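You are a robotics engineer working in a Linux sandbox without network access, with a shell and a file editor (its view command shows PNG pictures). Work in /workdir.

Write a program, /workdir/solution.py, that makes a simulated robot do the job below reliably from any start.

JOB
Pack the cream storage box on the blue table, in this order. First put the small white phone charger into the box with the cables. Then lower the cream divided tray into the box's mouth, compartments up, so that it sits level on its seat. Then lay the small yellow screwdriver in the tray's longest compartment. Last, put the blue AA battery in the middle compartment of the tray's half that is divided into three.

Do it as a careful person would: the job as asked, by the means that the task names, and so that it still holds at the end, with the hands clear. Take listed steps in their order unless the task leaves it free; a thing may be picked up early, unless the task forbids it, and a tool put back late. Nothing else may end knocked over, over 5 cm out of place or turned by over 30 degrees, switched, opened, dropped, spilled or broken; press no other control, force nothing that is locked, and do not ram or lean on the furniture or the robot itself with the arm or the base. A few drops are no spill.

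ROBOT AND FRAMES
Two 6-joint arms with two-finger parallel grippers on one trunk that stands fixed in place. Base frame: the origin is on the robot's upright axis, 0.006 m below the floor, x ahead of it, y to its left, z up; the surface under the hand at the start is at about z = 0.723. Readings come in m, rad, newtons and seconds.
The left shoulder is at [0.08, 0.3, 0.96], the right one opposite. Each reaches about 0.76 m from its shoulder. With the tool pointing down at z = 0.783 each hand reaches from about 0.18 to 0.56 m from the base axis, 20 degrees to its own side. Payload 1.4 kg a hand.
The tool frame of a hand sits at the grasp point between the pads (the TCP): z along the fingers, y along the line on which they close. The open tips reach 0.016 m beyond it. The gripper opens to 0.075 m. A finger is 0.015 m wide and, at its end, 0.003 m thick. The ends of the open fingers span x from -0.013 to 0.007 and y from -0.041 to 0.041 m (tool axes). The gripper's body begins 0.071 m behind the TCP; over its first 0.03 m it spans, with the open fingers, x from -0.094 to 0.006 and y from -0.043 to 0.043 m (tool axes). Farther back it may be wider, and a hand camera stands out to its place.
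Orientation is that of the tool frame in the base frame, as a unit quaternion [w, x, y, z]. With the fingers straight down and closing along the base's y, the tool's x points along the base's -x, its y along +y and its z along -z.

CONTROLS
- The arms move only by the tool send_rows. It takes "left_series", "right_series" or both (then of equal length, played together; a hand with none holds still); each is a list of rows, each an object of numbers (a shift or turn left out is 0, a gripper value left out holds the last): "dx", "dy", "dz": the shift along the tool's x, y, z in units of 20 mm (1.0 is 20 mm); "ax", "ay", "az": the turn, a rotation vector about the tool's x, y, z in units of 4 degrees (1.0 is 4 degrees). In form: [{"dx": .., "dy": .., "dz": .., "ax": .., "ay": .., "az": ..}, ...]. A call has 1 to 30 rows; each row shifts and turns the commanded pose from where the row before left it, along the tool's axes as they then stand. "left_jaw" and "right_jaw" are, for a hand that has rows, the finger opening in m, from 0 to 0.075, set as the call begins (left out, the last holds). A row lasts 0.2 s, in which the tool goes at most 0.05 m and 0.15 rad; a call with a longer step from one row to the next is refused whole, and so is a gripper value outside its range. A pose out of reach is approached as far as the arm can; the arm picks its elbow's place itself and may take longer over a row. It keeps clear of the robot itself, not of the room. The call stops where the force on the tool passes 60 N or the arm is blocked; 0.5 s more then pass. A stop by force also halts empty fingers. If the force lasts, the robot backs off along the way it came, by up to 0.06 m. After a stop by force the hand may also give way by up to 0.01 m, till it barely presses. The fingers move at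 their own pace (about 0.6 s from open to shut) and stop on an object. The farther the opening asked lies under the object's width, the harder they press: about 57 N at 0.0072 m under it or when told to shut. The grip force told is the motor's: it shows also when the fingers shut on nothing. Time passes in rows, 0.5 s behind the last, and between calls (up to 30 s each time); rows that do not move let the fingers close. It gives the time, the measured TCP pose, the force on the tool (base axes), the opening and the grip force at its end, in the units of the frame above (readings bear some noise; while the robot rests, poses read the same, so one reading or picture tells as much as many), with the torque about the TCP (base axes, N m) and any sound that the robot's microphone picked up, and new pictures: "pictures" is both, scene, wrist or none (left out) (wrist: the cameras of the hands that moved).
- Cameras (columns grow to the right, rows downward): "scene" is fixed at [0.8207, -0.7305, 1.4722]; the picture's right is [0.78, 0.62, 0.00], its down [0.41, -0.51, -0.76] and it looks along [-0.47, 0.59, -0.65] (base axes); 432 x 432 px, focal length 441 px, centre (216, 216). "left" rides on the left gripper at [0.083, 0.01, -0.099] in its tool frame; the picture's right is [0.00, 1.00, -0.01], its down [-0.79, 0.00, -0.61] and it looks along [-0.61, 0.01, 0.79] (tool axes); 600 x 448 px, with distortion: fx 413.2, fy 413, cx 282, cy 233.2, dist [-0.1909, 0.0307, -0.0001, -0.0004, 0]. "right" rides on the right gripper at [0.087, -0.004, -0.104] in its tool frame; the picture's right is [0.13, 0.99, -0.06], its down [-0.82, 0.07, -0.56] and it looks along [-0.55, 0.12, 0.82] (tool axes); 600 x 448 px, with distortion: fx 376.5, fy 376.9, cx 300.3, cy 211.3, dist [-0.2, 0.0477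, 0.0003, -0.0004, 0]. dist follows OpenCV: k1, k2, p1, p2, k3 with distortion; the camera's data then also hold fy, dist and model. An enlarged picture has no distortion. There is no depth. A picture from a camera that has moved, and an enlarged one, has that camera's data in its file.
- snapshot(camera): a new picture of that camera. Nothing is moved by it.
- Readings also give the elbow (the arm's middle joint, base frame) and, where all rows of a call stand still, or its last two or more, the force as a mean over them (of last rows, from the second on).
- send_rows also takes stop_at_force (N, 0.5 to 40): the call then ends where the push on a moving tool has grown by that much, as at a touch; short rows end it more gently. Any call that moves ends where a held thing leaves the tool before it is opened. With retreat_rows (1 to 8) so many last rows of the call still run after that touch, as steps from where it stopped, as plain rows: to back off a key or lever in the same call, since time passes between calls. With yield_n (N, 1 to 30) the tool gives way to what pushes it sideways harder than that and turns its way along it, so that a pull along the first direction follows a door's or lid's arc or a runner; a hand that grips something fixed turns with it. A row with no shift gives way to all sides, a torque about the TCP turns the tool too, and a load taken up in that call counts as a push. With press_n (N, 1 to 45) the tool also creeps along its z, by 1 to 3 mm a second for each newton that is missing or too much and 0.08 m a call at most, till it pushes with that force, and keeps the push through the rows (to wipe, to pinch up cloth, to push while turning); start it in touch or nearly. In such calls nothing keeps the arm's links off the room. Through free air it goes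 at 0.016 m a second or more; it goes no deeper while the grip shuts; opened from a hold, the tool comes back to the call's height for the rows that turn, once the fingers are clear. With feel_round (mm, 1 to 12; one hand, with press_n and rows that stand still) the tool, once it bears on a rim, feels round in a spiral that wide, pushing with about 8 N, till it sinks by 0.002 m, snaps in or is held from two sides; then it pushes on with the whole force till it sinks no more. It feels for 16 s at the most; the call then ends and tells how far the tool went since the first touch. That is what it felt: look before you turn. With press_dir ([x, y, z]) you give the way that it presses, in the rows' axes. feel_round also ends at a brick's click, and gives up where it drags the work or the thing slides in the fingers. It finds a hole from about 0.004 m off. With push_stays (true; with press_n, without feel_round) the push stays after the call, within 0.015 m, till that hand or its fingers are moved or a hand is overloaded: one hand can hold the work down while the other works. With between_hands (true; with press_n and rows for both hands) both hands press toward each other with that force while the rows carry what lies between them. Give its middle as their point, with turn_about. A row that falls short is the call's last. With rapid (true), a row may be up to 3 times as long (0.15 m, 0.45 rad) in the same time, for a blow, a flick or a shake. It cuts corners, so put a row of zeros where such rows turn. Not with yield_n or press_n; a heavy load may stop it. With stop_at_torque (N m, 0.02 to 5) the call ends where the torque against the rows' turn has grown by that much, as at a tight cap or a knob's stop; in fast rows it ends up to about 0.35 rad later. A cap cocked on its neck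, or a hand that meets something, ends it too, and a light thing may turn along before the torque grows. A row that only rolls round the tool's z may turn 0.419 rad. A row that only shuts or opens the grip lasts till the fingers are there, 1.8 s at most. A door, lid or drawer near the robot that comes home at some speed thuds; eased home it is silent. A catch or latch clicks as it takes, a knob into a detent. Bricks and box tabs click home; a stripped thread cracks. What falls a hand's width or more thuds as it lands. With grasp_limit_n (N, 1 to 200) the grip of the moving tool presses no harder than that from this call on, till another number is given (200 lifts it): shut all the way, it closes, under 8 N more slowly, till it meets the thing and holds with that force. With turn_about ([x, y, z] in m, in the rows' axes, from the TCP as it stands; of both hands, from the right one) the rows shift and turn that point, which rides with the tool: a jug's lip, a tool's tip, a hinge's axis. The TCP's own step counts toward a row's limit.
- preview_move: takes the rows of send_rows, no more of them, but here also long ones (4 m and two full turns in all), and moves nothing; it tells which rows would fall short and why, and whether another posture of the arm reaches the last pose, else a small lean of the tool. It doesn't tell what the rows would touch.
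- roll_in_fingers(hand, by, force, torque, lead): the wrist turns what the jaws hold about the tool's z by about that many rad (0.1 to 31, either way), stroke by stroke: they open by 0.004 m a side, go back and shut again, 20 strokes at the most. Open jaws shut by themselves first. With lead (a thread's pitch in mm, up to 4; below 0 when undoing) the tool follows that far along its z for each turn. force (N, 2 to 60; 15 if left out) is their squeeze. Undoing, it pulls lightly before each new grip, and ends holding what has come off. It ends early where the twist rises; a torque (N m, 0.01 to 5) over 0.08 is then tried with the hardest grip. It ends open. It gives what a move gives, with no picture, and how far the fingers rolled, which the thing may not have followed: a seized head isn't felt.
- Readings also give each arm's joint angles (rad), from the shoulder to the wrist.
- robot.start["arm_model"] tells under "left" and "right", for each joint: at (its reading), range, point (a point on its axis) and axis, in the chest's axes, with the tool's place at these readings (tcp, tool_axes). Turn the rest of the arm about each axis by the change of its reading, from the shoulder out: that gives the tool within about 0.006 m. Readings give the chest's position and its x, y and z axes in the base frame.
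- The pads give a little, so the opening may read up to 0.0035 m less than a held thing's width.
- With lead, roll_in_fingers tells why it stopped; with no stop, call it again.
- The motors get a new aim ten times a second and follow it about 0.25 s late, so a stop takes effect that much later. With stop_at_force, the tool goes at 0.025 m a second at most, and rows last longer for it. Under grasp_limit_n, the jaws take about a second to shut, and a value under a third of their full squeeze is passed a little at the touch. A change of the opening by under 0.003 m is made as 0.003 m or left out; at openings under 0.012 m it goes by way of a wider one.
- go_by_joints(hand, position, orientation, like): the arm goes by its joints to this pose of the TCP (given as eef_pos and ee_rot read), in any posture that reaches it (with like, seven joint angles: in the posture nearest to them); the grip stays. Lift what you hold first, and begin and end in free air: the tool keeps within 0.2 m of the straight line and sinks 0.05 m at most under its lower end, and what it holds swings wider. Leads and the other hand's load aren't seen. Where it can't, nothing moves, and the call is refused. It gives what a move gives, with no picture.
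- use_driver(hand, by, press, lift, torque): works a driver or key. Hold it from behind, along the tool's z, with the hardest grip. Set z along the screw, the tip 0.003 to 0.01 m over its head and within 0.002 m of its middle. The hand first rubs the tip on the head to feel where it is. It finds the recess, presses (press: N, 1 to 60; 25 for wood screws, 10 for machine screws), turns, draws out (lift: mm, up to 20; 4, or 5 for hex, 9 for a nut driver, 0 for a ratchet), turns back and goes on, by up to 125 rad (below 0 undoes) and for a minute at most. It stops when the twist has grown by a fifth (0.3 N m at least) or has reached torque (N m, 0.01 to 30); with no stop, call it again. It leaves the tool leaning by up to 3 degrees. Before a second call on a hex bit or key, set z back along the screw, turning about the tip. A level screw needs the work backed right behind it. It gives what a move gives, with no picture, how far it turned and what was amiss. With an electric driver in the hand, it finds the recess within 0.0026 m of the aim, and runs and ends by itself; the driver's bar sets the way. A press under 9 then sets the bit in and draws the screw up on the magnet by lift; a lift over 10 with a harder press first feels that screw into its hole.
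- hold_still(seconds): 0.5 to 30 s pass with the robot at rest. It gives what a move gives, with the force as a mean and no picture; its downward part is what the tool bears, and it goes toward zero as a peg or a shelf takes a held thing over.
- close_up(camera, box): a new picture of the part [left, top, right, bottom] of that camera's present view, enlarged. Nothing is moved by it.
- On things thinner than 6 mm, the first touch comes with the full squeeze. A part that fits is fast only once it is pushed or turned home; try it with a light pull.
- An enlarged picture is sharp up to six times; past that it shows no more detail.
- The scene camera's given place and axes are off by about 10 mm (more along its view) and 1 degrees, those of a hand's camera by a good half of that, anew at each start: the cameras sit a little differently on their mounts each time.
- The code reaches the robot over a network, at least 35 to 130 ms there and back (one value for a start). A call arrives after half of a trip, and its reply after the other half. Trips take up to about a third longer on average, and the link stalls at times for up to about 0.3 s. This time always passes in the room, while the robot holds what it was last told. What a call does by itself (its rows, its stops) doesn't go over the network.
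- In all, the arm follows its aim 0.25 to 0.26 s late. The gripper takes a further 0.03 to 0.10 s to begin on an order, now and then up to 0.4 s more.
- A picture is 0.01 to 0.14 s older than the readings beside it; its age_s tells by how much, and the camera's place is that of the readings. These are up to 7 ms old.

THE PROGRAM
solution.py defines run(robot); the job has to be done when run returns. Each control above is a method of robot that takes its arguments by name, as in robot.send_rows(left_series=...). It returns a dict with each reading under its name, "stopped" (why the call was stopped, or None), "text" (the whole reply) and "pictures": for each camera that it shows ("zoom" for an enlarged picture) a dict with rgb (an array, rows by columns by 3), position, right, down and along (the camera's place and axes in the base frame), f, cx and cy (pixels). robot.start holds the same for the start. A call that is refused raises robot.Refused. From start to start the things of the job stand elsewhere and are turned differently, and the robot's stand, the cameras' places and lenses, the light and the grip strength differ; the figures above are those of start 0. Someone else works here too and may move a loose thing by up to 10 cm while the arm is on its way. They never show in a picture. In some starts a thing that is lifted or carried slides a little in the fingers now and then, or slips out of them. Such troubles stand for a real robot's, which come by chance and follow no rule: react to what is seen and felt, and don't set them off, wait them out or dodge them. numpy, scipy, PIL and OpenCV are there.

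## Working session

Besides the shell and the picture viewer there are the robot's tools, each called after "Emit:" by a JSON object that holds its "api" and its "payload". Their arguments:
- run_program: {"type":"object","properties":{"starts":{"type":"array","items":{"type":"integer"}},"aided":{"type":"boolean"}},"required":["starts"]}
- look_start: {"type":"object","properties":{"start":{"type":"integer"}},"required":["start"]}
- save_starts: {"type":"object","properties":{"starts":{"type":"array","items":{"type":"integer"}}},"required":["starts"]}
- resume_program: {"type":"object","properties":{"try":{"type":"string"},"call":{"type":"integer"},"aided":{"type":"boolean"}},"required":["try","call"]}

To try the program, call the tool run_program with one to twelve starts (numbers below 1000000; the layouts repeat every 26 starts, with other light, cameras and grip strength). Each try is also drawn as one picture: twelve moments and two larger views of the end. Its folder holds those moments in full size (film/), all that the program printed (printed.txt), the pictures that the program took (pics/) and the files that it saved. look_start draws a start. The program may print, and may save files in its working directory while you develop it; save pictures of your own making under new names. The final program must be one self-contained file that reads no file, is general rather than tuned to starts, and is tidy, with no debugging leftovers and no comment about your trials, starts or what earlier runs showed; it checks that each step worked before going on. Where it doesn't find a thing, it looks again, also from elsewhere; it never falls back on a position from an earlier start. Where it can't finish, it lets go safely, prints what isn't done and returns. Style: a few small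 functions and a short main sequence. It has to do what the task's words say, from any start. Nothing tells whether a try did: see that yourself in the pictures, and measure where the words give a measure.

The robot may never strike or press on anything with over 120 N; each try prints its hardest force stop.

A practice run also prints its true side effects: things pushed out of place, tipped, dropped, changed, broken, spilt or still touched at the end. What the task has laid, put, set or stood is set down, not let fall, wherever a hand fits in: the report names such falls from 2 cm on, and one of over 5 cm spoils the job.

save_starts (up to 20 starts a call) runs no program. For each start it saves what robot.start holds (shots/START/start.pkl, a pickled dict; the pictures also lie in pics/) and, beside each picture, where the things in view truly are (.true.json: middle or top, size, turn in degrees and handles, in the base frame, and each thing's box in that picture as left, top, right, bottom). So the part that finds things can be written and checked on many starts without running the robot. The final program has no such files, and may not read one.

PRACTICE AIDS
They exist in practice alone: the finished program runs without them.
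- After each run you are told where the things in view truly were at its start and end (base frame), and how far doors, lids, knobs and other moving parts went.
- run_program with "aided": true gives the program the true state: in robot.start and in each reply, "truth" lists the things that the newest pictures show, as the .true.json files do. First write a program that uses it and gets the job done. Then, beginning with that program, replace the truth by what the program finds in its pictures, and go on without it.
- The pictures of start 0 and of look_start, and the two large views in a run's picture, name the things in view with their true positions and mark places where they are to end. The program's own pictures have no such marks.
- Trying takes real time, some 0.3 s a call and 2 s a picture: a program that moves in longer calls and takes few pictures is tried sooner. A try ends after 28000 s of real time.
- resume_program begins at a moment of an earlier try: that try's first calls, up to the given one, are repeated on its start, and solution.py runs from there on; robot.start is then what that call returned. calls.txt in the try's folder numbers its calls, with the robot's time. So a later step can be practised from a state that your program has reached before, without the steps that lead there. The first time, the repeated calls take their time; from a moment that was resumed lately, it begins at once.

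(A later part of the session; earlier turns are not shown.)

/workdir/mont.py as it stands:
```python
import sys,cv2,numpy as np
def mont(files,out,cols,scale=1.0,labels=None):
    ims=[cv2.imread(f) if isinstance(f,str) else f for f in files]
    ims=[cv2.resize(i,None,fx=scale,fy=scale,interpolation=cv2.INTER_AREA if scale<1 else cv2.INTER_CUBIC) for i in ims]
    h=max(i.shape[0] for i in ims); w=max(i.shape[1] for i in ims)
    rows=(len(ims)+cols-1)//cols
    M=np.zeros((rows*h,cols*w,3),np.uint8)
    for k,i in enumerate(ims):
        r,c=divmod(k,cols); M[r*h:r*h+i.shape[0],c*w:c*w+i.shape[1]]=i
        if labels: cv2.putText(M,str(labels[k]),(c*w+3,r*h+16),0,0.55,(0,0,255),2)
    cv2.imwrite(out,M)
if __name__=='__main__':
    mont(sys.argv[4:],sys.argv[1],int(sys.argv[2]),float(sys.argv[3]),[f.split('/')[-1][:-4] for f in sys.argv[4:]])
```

Emit:
{"api": "run_program", "payload": {"starts": [332,333,334,335,336,337,338,339,340,341,342,343]}}

```text
start 332: the program ran to its end; ended at 294 s after 185 calls; force stops 0; side effects: none; picture: runs/033_start332/film.png
truly, at the start (base frame, m): phone charger middle [0.463, -0.257, 0.729], turned 23.0 degrees; divided tray middle [0.45, 0.251, 0.737], turned -57.0 degrees; tray seat in the storage box's mouth top [0.482, -0.066, 0.837], turned 178.0 degrees; small screwdriver middle [0.558, -0.239, 0.723], turned 175.0 degrees; long tray compartment top [0.435, 0.204, 0.721], turned -57.0 degrees; aa battery middle [0.503, -0.348, 0.725], turned -97.0 degrees; middle tray compartment top [0.487, 0.265, 0.721], turned -57.0 degrees; blower cord middle [0.463, -0.145, 0.794]; hot air blower middle [0.477, -0.141, 0.78], turned -178.0 degrees; blower plug middle [0.437, -0.094, 0.783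], turned -37.0 degrees; storage box middle [0.482, -0.066, 0.795], turned 178.0 degrees; modem middle [0.491, -0.099, 0.737], turned -92.0 degrees; coiled black cable middle [0.506, -0.054, 0.797]; coiled cable jack middle [0.541, -0.055, 0.798], turned -165.0 degrees; thin black cable middle [0.511, -0.038, 0.786]; laptop power adapter middle [0.454, -0.014, 0.795], turned 87.0 degrees
truly, at the end (base frame, m): divided tray middle [0.479, -0.067, 0.856], turned -92.0 degrees; tray seat in the storage box's mouth top [0.481, -0.066, 0.837], turned 178.0 degrees; small screwdriver middle [0.446, -0.101, 0.845], turned 101.0 degrees; long tray compartment top [0.44, -0.097, 0.84], turned -92.0 degrees; aa battery middle [0.519, -0.068, 0.847], turned -77.0 degrees; middle tray compartment top [0.518, -0.076, 0.84], turned -92.0 degrees
truly, parts that move: blower switch slides from 0 (shut) to 9 (open) mm: -0 at the start, -0 to -0 on the way, -0 at the end; blower fan turns from 0 (shut) to 360 (open) degrees: 0 at the start, 0 to 0 on the way, 0 at the end
The box is packed.

start 333: the program ran to its end; ended at 339 s after 212 calls; force stops 0; side effects: none; picture: runs/033_start333/film.png
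truly, at the start (base frame, m): phone charger middle [0.338, -0.106, 0.73], turned 71.0 degrees; divided tray middle [0.432, 0.374, 0.739], turned 173.0 degrees; tray seat in the storage box's mouth top [0.466, 0.012, 0.839], turned -1.0 degrees; small screwdriver middle [0.521, -0.226, 0.725], turned 46.0 degrees; long tray compartment top [0.405, 0.416, 0.723], turned 173.0 degrees; aa battery middle [0.415, -0.273, 0.726], turned 148.0 degrees; middle tray compartment top [0.419, 0.337, 0.723], turned 173.0 degrees; blower cord middle [0.483, 0.091, 0.796]; coiled cable USB plug middle [0.401, -0.076, 0.791], turned -166.0 degrees; black audio cable middle [0.434, -0.075, 0.79]; hot air blower middle [0.469, 0.086, 0.782], turned 4.0 degrees; grey cable middle [0.425, -0.072, 0.782]; first audio cable jack middle [0.441, -0.03, 0.797], turned -62.0 degrees; wide paint brush middle [0.643, -0.258, 0.727], turned -90.0 degrees; monitor power adapter middle [0.424, -0.026, 0.768], turned 90.0 degrees; thin black cable middle [0.437, -0.017, 0.787]
truly, at the end (base frame, m): divided tray middle [0.466, 0.011, 0.858], turned 89.0 degrees; tray seat in the storage box's mouth top [0.466, 0.012, 0.839], turned -1.0 degrees; small screwdriver middle [0.512, 0.042, 0.847], turned 107.0 degrees; long tray compartment top [0.505, 0.042, 0.842], turned 89.0 degrees
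truly, parts that move: lid carry handle turns from 0 (shut) to 180 (open) degrees: -0 at the start, -0 to -0 on the way, -0 at the end; blower switch slides from 0 (shut) to 9 (open) mm: -0 at the start, -0 to -0 on the way, -0 at the end; left lid latch turns from 0 (shut) to 100 (open) degrees: 0.1 at the start, 0.1 to 0.1 on the way, 0.1 at the end; right lid latch turns from 0 (shut) to 100 (open) degrees: 91.1 at the start, 91.1 to 91.1 on the way, 91.1 at the end
Setback: it slipped out of the fingers
The box is packed.

start 334: the program ran to its end; ended at 339 s after 204 calls; force stops 0; side effects: none; picture: runs/033_start334/film.png
truly, at the start (base frame, m): phone charger middle [0.28, -0.439, 0.743], turned 72.0 degrees; divided tray middle [0.396, 0.305, 0.752], turned -143.0 degrees; tray seat in the storage box's mouth top [0.39, -0.075, 0.852], turned 78.0 degrees; small screwdriver middle [0.465, -0.378, 0.738], turned 139.0 degrees; long tray compartment top [0.347, 0.317, 0.735], turned -143.0 degrees; aa battery middle [0.373, -0.421, 0.74], turned -116.0 degrees; middle tray compartment top [0.413, 0.27, 0.735], turned -143.0 degrees; first audio cable jack middle [0.426, -0.108, 0.81], turned 17.0 degrees; monitor power adapter middle [0.419, -0.124, 0.781], turned 170.0 degrees; black audio cable middle [0.47, -0.124, 0.803]; thin black cable middle [0.413, -0.109, 0.8]; coiled black cable middle [0.398, -0.102, 0.812]; storage box middle [0.39, -0.075, 0.81], turned 78.0 degrees; hot air blower middle [0.317, -0.059, 0.794], turned 80.0 degrees; router power adapter middle [0.433, -0.064, 0.781], turned 169.0 degrees; laptop power adapter middle [0.447, -0.056, 0.81], turned -13.0 degrees
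truly, at the end (base frame, m): divided tray middle [0.389, -0.076, 0.872], turned 168.0 degrees; tray seat in the storage box's mouth top [0.39, -0.075, 0.852], turned 78.0 degrees; small screwdriver middle [0.366, -0.034, 0.861], turned -28.0 degrees; long tray compartment top [0.366, -0.031, 0.855], turned 168.0 degrees; aa battery middle [0.371, -0.112, 0.862], turned 164.0 degrees; middle tray compartment top [0.374, -0.112, 0.855], turned 168.0 degrees
truly, parts that move: left lid latch turns from 0 (shut) to 100 (open) degrees: 0 at the start, 0 to 0 on the way, 0 at the end; lid carry handle turns from 0 (shut) to 180 (open) degrees: -0 at the start, -0 to -0 on the way, -0 at the end; blower switch slides from 0 (shut) to 9 (open) mm: -0 at the start, -0 to -0 on the way, -0 at the end; right lid latch turns from 0 (shut) to 100 (open) degrees: 91.7 at the start, 91.7 to 91.7 on the way, 91.7 at the end
The box is packed.

start 335: the program ran to its end; ended at 310 s after 187 calls; force stops 0; side effects: none; picture: runs/033_start335/film.png
truly, at the start (base frame, m): phone charger middle [0.287, -0.465, 0.806], turned -110.0 degrees; divided tray middle [0.472, 0.256, 0.815], turned -53.0 degrees; tray seat in the storage box's mouth top [0.414, -0.16, 0.925], turned 34.0 degrees; small screwdriver middle [0.491, -0.49, 0.8], turned 141.0 degrees; long tray compartment top [0.459, 0.203, 0.797], turned -53.0 degrees; aa battery middle [0.321, -0.375, 0.802], turned -129.0 degrees; middle tray compartment top [0.51, 0.274, 0.797], turned -53.0 degrees; thin black cable middle [0.406, -0.204, 0.868]; coiled black cable middle [0.4, -0.187, 0.88]; laptop power adapter middle [0.472, -0.188, 0.879], turned -57.0 degrees; router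 power adapter middle [0.455, -0.184, 0.847], turned 125.0 degrees; storage box middle [0.414, -0.16, 0.879], turned 34.0 degrees; modem middle [0.383, -0.137, 0.815], turned 124.0 degrees; wide paint brush middle [0.642, -0.437, 0.803], turned -96.0 degrees; hot air blower middle [0.369, -0.092, 0.862], turned 38.0 degrees; blower plug middle [0.435, -0.106, 0.865], turned 180.0 degrees
truly, at the end (base frame, m): divided tray middle [0.414, -0.161, 0.946], turned -56.0 degrees; tray seat in the storage box's mouth top [0.414, -0.16, 0.925], turned 34.0 degrees; small screwdriver middle [0.398, -0.21, 0.934], turned 144.0 degrees; long tray compartment top [0.399, -0.213, 0.928], turned -56.0 degrees; aa battery middle [0.455, -0.154, 0.936], turned -162.0 degrees; middle tray compartment top [0.454, -0.144, 0.928], turned -56.0 degrees; storage box middle [0.414, -0.16, 0.879], turned 34.0 degrees
truly, parts that move: blower switch slides from 0 (shut) to 9 (open) mm: -0 at the start, -0 to -0 on the way, -0 at the end; blower fan turns from 0 (shut) to 360 (open) degrees: 0 at the start, 0 to 0 on the way, 0 at the end; left lid latch turns from 0 (shut) to 100 (open) degrees: 0.1 at the start, 0.1 to 0.1 on the way, 0.1 at the end
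The box is packed.

start 336: the program ran to its end; ended at 340 s after 199 calls; force stops 0; side effects: none; picture: runs/033_start336/film.png
truly, at the start (base frame, m): phone charger middle [0.363, -0.34, 0.72], turned -13.0 degrees; divided tray middle [0.483, 0.302, 0.728], turned 166.0 degrees; tray seat in the storage box's mouth top [0.484, -0.051, 0.827], turned 177.0 degrees; small screwdriver middle [0.569, -0.308, 0.715], turned -67.0 degrees; long tray compartment top [0.461, 0.346, 0.712], turned 166.0 degrees; aa battery middle [0.447, -0.322, 0.716], turned -65.0 degrees; middle tray compartment top [0.466, 0.267, 0.712], turned 166.0 degrees; blower cord middle [0.465, -0.128, 0.783]; hot air blower middle [0.479, -0.124, 0.771], turned -178.0 degrees; blower plug middle [0.439, -0.079, 0.773], turned -38.0 degrees; storage box middle [0.484, -0.051, 0.785], turned 177.0 degrees; modem middle [0.493, -0.085, 0.728], turned -93.0 degrees; coiled black cable middle [0.509, -0.04, 0.787]; black audio cable middle [0.519, 0.033, 0.779]; coiled cable jack middle [0.543, -0.041, 0.788], turned -166.0 degrees; thin black cable middle [0.513, -0.024, 0.776]
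truly, at the end (base frame, m): divided tray middle [0.483, -0.052, 0.846], turned -93.0 degrees; tray seat in the storage box's mouth top [0.484, -0.051, 0.827], turned 177.0 degrees; small screwdriver middle [0.446, -0.081, 0.835], turned 98.0 degrees; long tray compartment top [0.443, -0.081, 0.83], turned -93.0 degrees; aa battery middle [0.515, -0.055, 0.836], turned -78.0 degrees; middle tray compartment top [0.52, -0.062, 0.83], turned -93.0 degrees
truly, parts that move: blower switch slides from 0 (shut) to 9 (open) mm: -0 at the start, -0 to -0 on the way, -0 at the end; blower fan turns from 0 (shut) to 360 (open) degrees: -0 at the start, -0 to -0 on the way, -0 at the end; left lid latch turns from 0 (shut) to 100 (open) degrees: 0 at the start, 0 to 0 on the way, 0 at the end; lid carry handle turns from 0 (shut) to 180 (open) degrees: -0 at the start, -0 to -0 on the way, -0 at the end; right lid latch turns from 0 (shut) to 100 (open) degrees: 86.6 at the start, 86.6 to 86.6 on the way, 86.6 at the end
The box is packed.

start 337: the program ran to its end; ended at 303 s after 189 calls; force stops 0; side effects: none; picture: runs/033_start337/film.png
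truly, at the start (base frame, m): phone charger middle [0.355, -0.371, 0.82], turned 174.0 degrees; divided tray middle [0.458, 0.203, 0.829], turned 5.0 degrees; tray seat in the storage box's mouth top [0.403, -0.137, 0.941], turned -13.0 degrees; small screwdriver middle [0.555, -0.48, 0.814], turned 93.0 degrees; long tray compartment top [0.498, 0.163, 0.811], turned 5.0 degrees; aa battery middle [0.401, -0.421, 0.816], turned -109.0 degrees; middle tray compartment top [0.463, 0.247, 0.811], turned 5.0 degrees; router power adapter middle [0.413, -0.184, 0.862], turned 78.0 degrees; blower plug middle [0.458, -0.115, 0.88], turned 133.0 degrees; storage box middle [0.403, -0.137, 0.894], turned -13.0 degrees; thin black cable middle [0.364, -0.162, 0.883]; coiled black cable middle [0.373, -0.145, 0.896]; monitor power adapter middle [0.348, -0.167, 0.862], turned 79.0 degrees; wide paint brush middle [0.662, -0.443, 0.817], turned -96.0 degrees; modem middle [0.399, -0.098, 0.829], turned 77.0 degrees; power cord middle [0.711, -0.213, 0.814]
truly, at the end (base frame, m): divided tray middle [0.402, -0.139, 0.963], turned 77.0 degrees; small screwdriver middle [0.451, -0.109, 0.951], turned -83.0 degrees; long tray compartment top [0.452, -0.114, 0.944], turned 77.0 degrees; aa battery middle [0.375, -0.122, 0.952], turned -47.0 degrees; storage box middle [0.403, -0.137, 0.894], turned -13.0 degrees
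truly, parts that move: blower switch slides from 0 (shut) to 10 (open) mm: -0 at the start, -0 to -0 on the way, -0 at the end; left lid latch turns from 0 (shut) to 100 (open) degrees: 0.2 at the start, 0.2 to 0.2 on the way, 0.2 at the end; lid carry handle turns from 0 (shut) to 180 (open) degrees: -0 at the start, -0 to -0 on the way, -0 at the end; right lid latch turns from 0 (shut) to 100 (open) degrees: 98 at the start, 98 to 98 on the way, 98 at the end
The box is packed.

start 338: the program ran to its end; ended at 321 s after 199 calls; force stops 0; side effects: none; picture: runs/033_start338/film.png
truly, at the start (base frame, m): phone charger middle [0.343, -0.419, 0.733], turned -150.0 degrees; divided tray middle [0.505, 0.214, 0.742], turned 70.0 degrees; tray seat in the storage box's mouth top [0.463, -0.122, 0.841], turned 167.0 degrees; small screwdriver middle [0.493, -0.391, 0.728], turned 117.0 degrees; long tray compartment top [0.551, 0.231, 0.725], turned 70.0 degrees; aa battery middle [0.422, -0.507, 0.729], turned -40.0 degrees; middle tray compartment top [0.471, 0.234, 0.725], turned 70.0 degrees; blower cord middle [0.431, -0.196, 0.798]; blower plug middle [0.414, -0.142, 0.787], turned -48.0 degrees; storage box middle [0.463, -0.122, 0.799], turned 167.0 degrees; coiled black cable middle [0.49, -0.115, 0.801]; coiled cable jack middle [0.523, -0.122, 0.802], turned -176.0 degrees; thin black cable middle [0.498, -0.1, 0.79]; first audio cable jack middle [0.496, -0.087, 0.8], turned 106.0 degrees; laptop power adapter middle [0.446, -0.066, 0.799], turned 76.0 degrees; router power adapter middle [0.454, -0.08, 0.771], turned -102.0 degrees
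truly, at the end (base frame, m): divided tray middle [0.462, -0.124, 0.86], turned 77.0 degrees; tray seat in the storage box's mouth top [0.463, -0.122, 0.841], turned 167.0 degrees; small screwdriver middle [0.505, -0.097, 0.849], turned 99.0 degrees; long tray compartment top [0.506, -0.102, 0.844], turned 77.0 degrees; aa battery middle [0.432, -0.112, 0.85], turned 92.0 degrees; middle tray compartment top [0.426, -0.108, 0.844], turned 77.0 degrees
truly, parts that move: left lid latch turns from 0 (shut) to 100 (open) degrees: 0.1 at the start, 0.1 to 0.1 on the way, 0.1 at the end; blower switch slides from 0 (shut) to 9 (open) mm: -0 at the start, -0 to -0 on the way, -0 at the end; blower fan turns from 0 (shut) to 360 (open) degrees: -0 at the start, -0 to -0 on the way, -0 at the end; lid carry handle turns from 0 (shut) to 180 (open) degrees: -0 at the start, -0 to -0 on the way, -0 at the end
The box is packed.

start 339: the program ran to its end; ended at 325 s after 192 calls; force stops 0; side effects: none; picture: runs/033_start339/film.png
truly, at the start (base frame, m): phone charger middle [0.361, -0.278, 0.724], turned -51.0 degrees; divided tray middle [0.474, 0.267, 0.732], turned -20.0 degrees; tray seat in the storage box's mouth top [0.445, -0.036, 0.83], turned 162.0 degrees; small screwdriver middle [0.482, -0.371, 0.719], turned -148.0 degrees; long tray compartment top [0.49, 0.221, 0.716], turned -20.0 degrees; aa battery middle [0.617, -0.318, 0.72], turned -86.0 degrees; middle tray compartment top [0.494, 0.3, 0.716], turned -20.0 degrees; blower cord middle [0.407, -0.106, 0.788]; hot air blower middle [0.421, -0.106, 0.774], turned 166.0 degrees; blower plug middle [0.395, -0.051, 0.777], turned -53.0 degrees; modem middle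 [0.445, -0.071, 0.732], turned -108.0 degrees; storage box middle [0.445, -0.036, 0.789], turned 162.0 degrees; grey cable USB plug middle [0.478, 0.036, 0.786], turned 75.0 degrees; coiled black cable middle [0.472, -0.031, 0.791]; coiled cable jack middle [0.504, -0.041, 0.791], turned 180.0 degrees; laptop power adapter middle [0.432, 0.02, 0.789], turned 72.0 degrees
truly, at the end (base frame, m): divided tray middle [0.444, -0.036, 0.849], turned 72.0 degrees; tray seat in the storage box's mouth top [0.445, -0.036, 0.83], turned 162.0 degrees; small screwdriver middle [0.488, -0.017, 0.838], turned 99.0 degrees; long tray compartment top [0.489, -0.018, 0.833], turned 72.0 degrees; aa battery middle [0.414, -0.018, 0.84], turned -94.0 degrees; middle tray compartment top [0.41, -0.018, 0.833], turned 72.0 degrees
truly, parts that move: blower switch slides from 0 (shut) to 9 (open) mm: -0 at the start, -0 to -0 on the way, -0 at the end; blower fan turns from 0 (shut) to 360 (open) degrees: 0 at the start, 0 to 0 on the way, -0 at the end
The box is packed.

start 340: the program ran to its end; ended at 386 s after 238 calls; force stops 0; side effects: none; picture: runs/033_start340/film.png
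truly, at the start (base frame, m): phone charger middle [0.466, -0.246, 0.788], turned -121.0 degrees; divided tray middle [0.446, 0.303, 0.797], turned 19.0 degrees; tray seat in the storage box's mouth top [0.52, 0.004, 0.904], turned 180.0 degrees; small screwdriver middle [0.619, -0.388, 0.783], turned -174.0 degrees; long tray compartment top [0.491, 0.274, 0.78], turned 19.0 degrees; aa battery middle [0.551, -0.219, 0.784], turned -5.0 degrees; middle tray compartment top [0.44, 0.344, 0.78], turned 19.0 degrees; blower cord middle [0.503, -0.081, 0.858]; grey cable USB plug middle [0.531, 0.091, 0.857], turned 93.0 degrees; black audio cable middle [0.554, 0.097, 0.852]; laptop power adapter middle [0.488, 0.059, 0.86], turned 89.0 degrees; grey cable middle [0.562, 0.094, 0.844]; thin cable USB plug middle [0.553, 0.084, 0.849], turned 29.0 degrees; hot air blower middle [0.518, -0.076, 0.844], turned -176.0 degrees; thin cable jack middle [0.516, 0.057, 0.85], turned 6.0 degrees; router power adapter middle [0.5, 0.046, 0.829], turned -89.0 degrees
truly, at the end (base frame, m): divided tray middle [0.521, 0.006, 0.925], turned 89.0 degrees; tray seat in the storage box's mouth top [0.52, 0.009, 0.904], turned 179.0 degrees; small screwdriver middle [0.568, 0.014, 0.913], turned -125.0 degrees; long tray compartment top [0.563, 0.04, 0.907], turned 89.0 degrees; aa battery middle [0.474, 0.023, 0.914], turned -35.0 degrees; middle tray compartment top [0.48, 0.015, 0.907], turned 89.0 degrees
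truly, parts that move: blower switch slides from 0 (shut) to 9 (open) mm: -0 at the start, -0 to -0 on the way, -0 at the end; blower fan turns from 0 (shut) to 360 (open) degrees: 0 at the start, 0 to 0 on the way, -0 at the end; lid carry handle turns from 0 (shut) to 180 (open) degrees: -0 at the start, -0 to -0 on the way, -0 at the end; left lid latch turns from 0 (shut) to 100 (open) degrees: 0.1 at the start, 0.1 to 0.1 on the way, 0.1 at the end
The box is packed.

start 341: the program ran to its end; ended at 338 s after 197 calls; force stops 0; side effects: none; picture: runs/033_start341/film.png
truly, at the start (base frame, m): phone charger middle [0.344, -0.296, 0.717], turned 112.0 degrees; divided tray middle [0.484, 0.315, 0.726], turned 159.0 degrees; tray seat in the storage box's mouth top [0.508, -0.041, 0.822], turned -6.0 degrees; small screwdriver middle [0.544, -0.393, 0.713], turned 123.0 degrees; long tray compartment top [0.469, 0.361, 0.71], turned 159.0 degrees; aa battery middle [0.489, -0.296, 0.714], turned -97.0 degrees; middle tray compartment top [0.464, 0.283, 0.71], turned 159.0 degrees; coiled cable USB plug middle [0.436, -0.119, 0.776], turned -172.0 degrees; black audio cable middle [0.468, -0.121, 0.775]; grey cable middle [0.46, -0.117, 0.768]; first audio cable jack middle [0.479, -0.078, 0.782], turned -67.0 degrees; laptop power adapter middle [0.531, -0.093, 0.782], turned -97.0 degrees; monitor power adapter middle [0.463, -0.072, 0.754], turned 85.0 degrees; thin black cable middle [0.477, -0.066, 0.772]; coiled cable jack middle [0.449, -0.047, 0.784], turned 11.0 degrees; coiled black cable middle [0.483, -0.051, 0.783]
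truly, at the end (base frame, m): divided tray middle [0.507, -0.042, 0.841], turned 84.0 degrees; tray seat in the storage box's mouth top [0.508, -0.041, 0.822], turned -6.0 degrees; small screwdriver middle [0.555, -0.007, 0.831], turned 104.0 degrees; long tray compartment top [0.547, -0.016, 0.825], turned 84.0 degrees; aa battery middle [0.472, -0.019, 0.832], turned 151.0 degrees; middle tray compartment top [0.471, -0.031, 0.825], turned 84.0 degrees
truly, parts that move: blower switch slides from 0 (shut) to 8 (open) mm: -0 at the start, -0 to -0 on the way, -0 at the end; left lid latch turns from 0 (shut) to 100 (open) degrees: 0 at the start, 0 to 0 on the way, 0 at the end; lid carry handle turns from 0 (shut) to 180 (open) degrees: -0 at the start, -0 to -0 on the way, -0 at the end; right lid latch turns from 0 (shut) to 100 (open) degrees: 91.6 at the start, 91.6 to 91.6 on the way, 91.6 at the end
The box is packed.

start 342: the program ran to its end; ended at 331 s after 204 calls; force stops 0; side effects: none; picture: runs/033_start342/film.png
truly, at the start (base frame, m): phone charger middle [0.359, -0.193, 0.702], turned 68.0 degrees; divided tray middle [0.411, 0.285, 0.71], turned -2.0 degrees; tray seat in the storage box's mouth top [0.41, -0.001, 0.806], turned 2.0 degrees; small screwdriver middle [0.504, -0.38, 0.697], turned -35.0 degrees; long tray compartment top [0.44, 0.247, 0.695], turned -2.0 degrees; aa battery middle [0.492, -0.277, 0.698], turned 127.0 degrees; middle tray compartment top [0.42, 0.321, 0.695], turned -2.0 degrees; coiled cable USB plug middle [0.35, -0.088, 0.76], turned -164.0 degrees; black audio cable middle [0.382, -0.085, 0.759]; grey cable middle [0.374, -0.083, 0.752]; grey cable USB plug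 middle [0.402, -0.079, 0.763], turned -85.0 degrees; thin cable USB plug middle [0.382, -0.073, 0.757], turned -149.0 degrees; first audio cable jack middle [0.387, -0.042, 0.766], turned -59.0 degrees; coiled cable jack middle [0.353, -0.016, 0.768], turned 19.0 degrees; coiled black cable middle [0.386, -0.014, 0.768]; thin black cable middle [0.383, -0.03, 0.757]
truly, at the end (base frame, m): divided tray middle [0.409, -0.001, 0.825], turned -88.0 degrees; tray seat in the storage box's mouth top [0.409, -0.001, 0.806], turned 2.0 degrees; small screwdriver middle [0.375, -0.033, 0.814], turned 102.0 degrees; long tray compartment top [0.373, -0.033, 0.809], turned -88.0 degrees; aa battery middle [0.445, -0.007, 0.815], turned 143.0 degrees; middle tray compartment top [0.446, -0.007, 0.809], turned -88.0 degrees
truly, parts that move: blower switch slides from 0 (shut) to 8 (open) mm: -0 at the start, -0 to -0 on the way, -0 at the end; lid carry handle turns from 0 (shut) to 180 (open) degrees: -0 at the start, -0 to -0 on the way, -0 at the end; right lid latch turns from 0 (shut) to 100 (open) degrees: 86.8 at the start, 86.8 to 86.8 on the way, 86.8 at the end; left lid latch turns from 0 (shut) to 100 (open) degrees: 0.2 at the start, 0.2 to 0.2 on the way, 0.2 at the end
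The box is packed.

start 343: the program ran to its end; ended at 292 s after 187 calls; force stops 0; side effects: none; picture: runs/033_start343/film.png
truly, at the start (base frame, m): phone charger middle [0.532, -0.37, 0.802], turned -160.0 degrees; divided tray middle [0.458, 0.28, 0.811], turned 14.0 degrees; tray seat in the storage box's mouth top [0.511, -0.022, 0.921], turned -11.0 degrees; small screwdriver middle [0.604, -0.346, 0.796], turned 101.0 degrees; long tray compartment top [0.502, 0.247, 0.793], turned 14.0 degrees; aa battery middle [0.525, -0.229, 0.798], turned -24.0 degrees; middle tray compartment top [0.456, 0.324, 0.793], turned 14.0 degrees; hot air blower middle [0.528, 0.059, 0.859], turned -7.0 degrees; blower cord middle [0.544, 0.062, 0.873]; coiled cable jack middle [0.444, -0.024, 0.877], turned 6.0 degrees; storage box middle [0.511, -0.022, 0.875], turned -11.0 degrees; coiled black cable middle [0.482, -0.031, 0.877]; storage box lid middle [0.743, 0.346, 0.817], turned -85.0 degrees; thin black cable middle [0.474, -0.048, 0.864]; monitor power adapter middle [0.458, -0.054, 0.844], turned 81.0 degrees; first audio cable jack middle [0.475, -0.062, 0.876], turned -72.0 degrees
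truly, at the end (base frame, m): divided tray middle [0.511, -0.021, 0.943], turned 79.0 degrees; tray seat in the storage box's mouth top [0.511, -0.022, 0.921], turned -11.0 degrees; small screwdriver middle [0.57, 0.017, 0.931], turned 108.0 degrees; long tray compartment top [0.559, 0.005, 0.925], turned 79.0 degrees; aa battery middle [0.467, 0.005, 0.933], turned -75.0 degrees
truly, parts that move: blower switch slides from 0 (shut) to 10 (open) mm: -0 at the start, -0 to -0 on the way, -0 at the end; lid carry handle turns from 0 (shut) to 180 (open) degrees: -0 at the start, -0 to -0 on the way, -0 at the end; right lid latch turns from 0 (shut) to 100 (open) degrees: 86.6 at the start, 86.6 to 86.6 on the way, 86.6 at the end; left lid latch turns from 0 (shut) to 100 (open) degrees: 0.2 at the start, 0.2 to 0.2 on the way, 0.2 at the end
The box is packed.
```

```bash
cd /workdir && cmp solution.py final_c.py && echo "solution.py is final C"; cat fin2.py; python fin2.py '033_*'
```

```text
solution.py is final C
import glob,sys,cv2
from mont import mont
ims=[];lab=[]
for r in sorted(glob.glob('runs/'+sys.argv[1])):
    P=sorted(glob.glob(r+'/pics/*right.png')+glob.glob(r+'/pics/*right.jpg'))
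    ims.append(cv2.imread(P[-1])); lab.append(r[5:])
mont(ims,'v/a.png',4,.65,lab)
```

View /workdir/v/a.png

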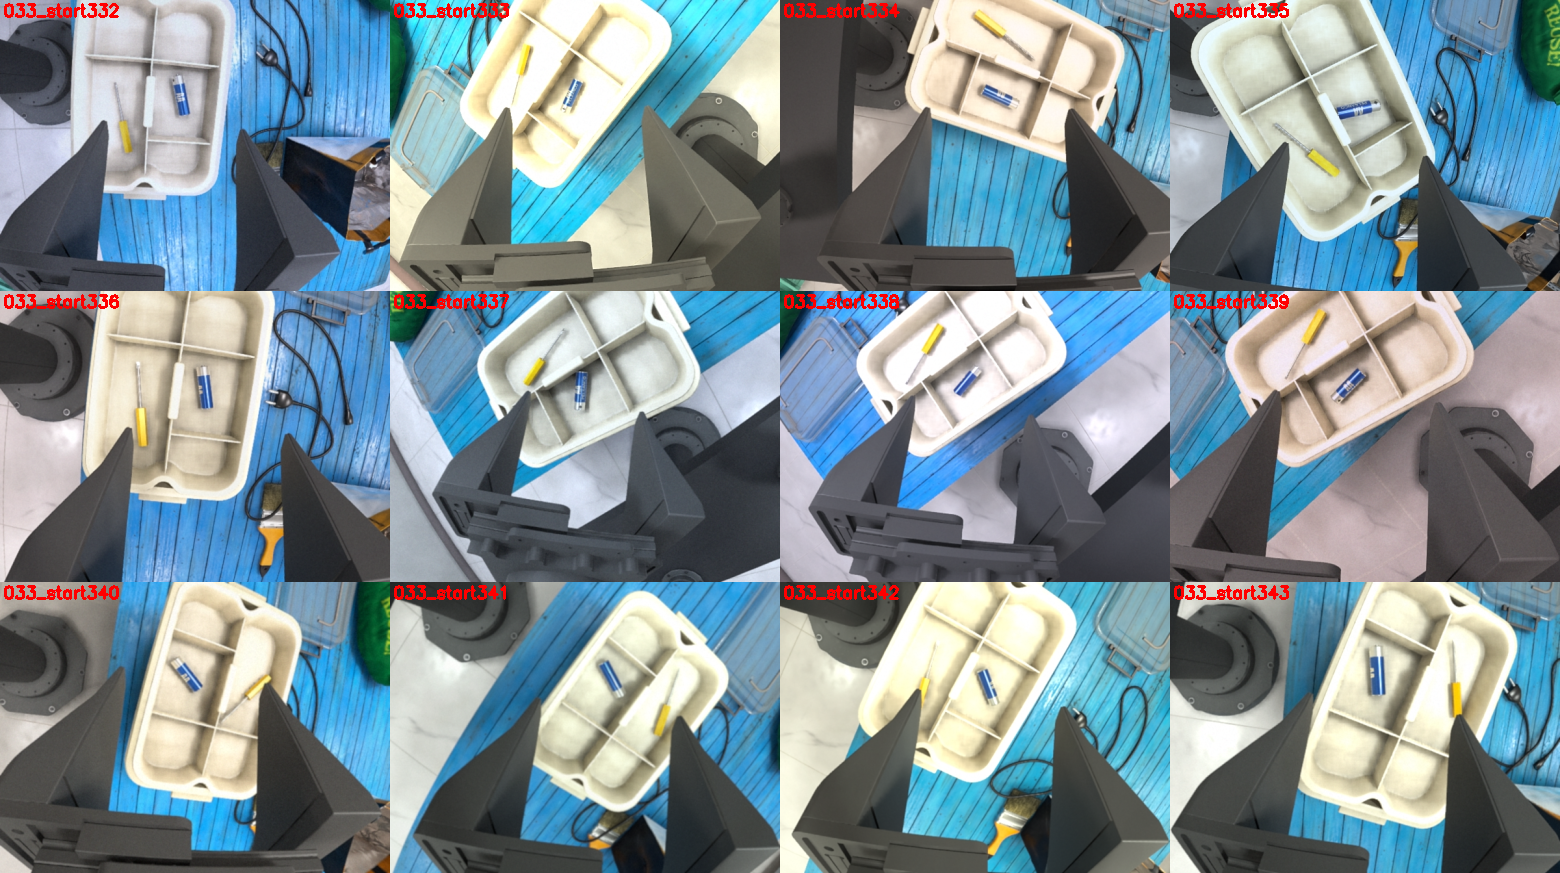

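```bash
cd /workdir && cat > fin3.py <<'E'
"""the watcher's picture of the open box just before the tray goes in"""
import glob,sys,cv2
from mont import mont
ims=[];lab=[]
for r in sorted(r for a in sys.argv[1:] for r in glob.glob('runs/'+a)):
    P=sorted(glob.glob(r+'/pics/*.png')); k=max(i for i,p in enumerate(P) if 'left' in p)
    ims.append(cv2.imread(P[k+1])); lab.append(r[5:])
mont(ims,'v/b.png',4 if len(ims)<13 else 5,.65 if len(ims)<13 else .52,lab)
E
python fin3.py '033_*'
```

```text
(no output)
```

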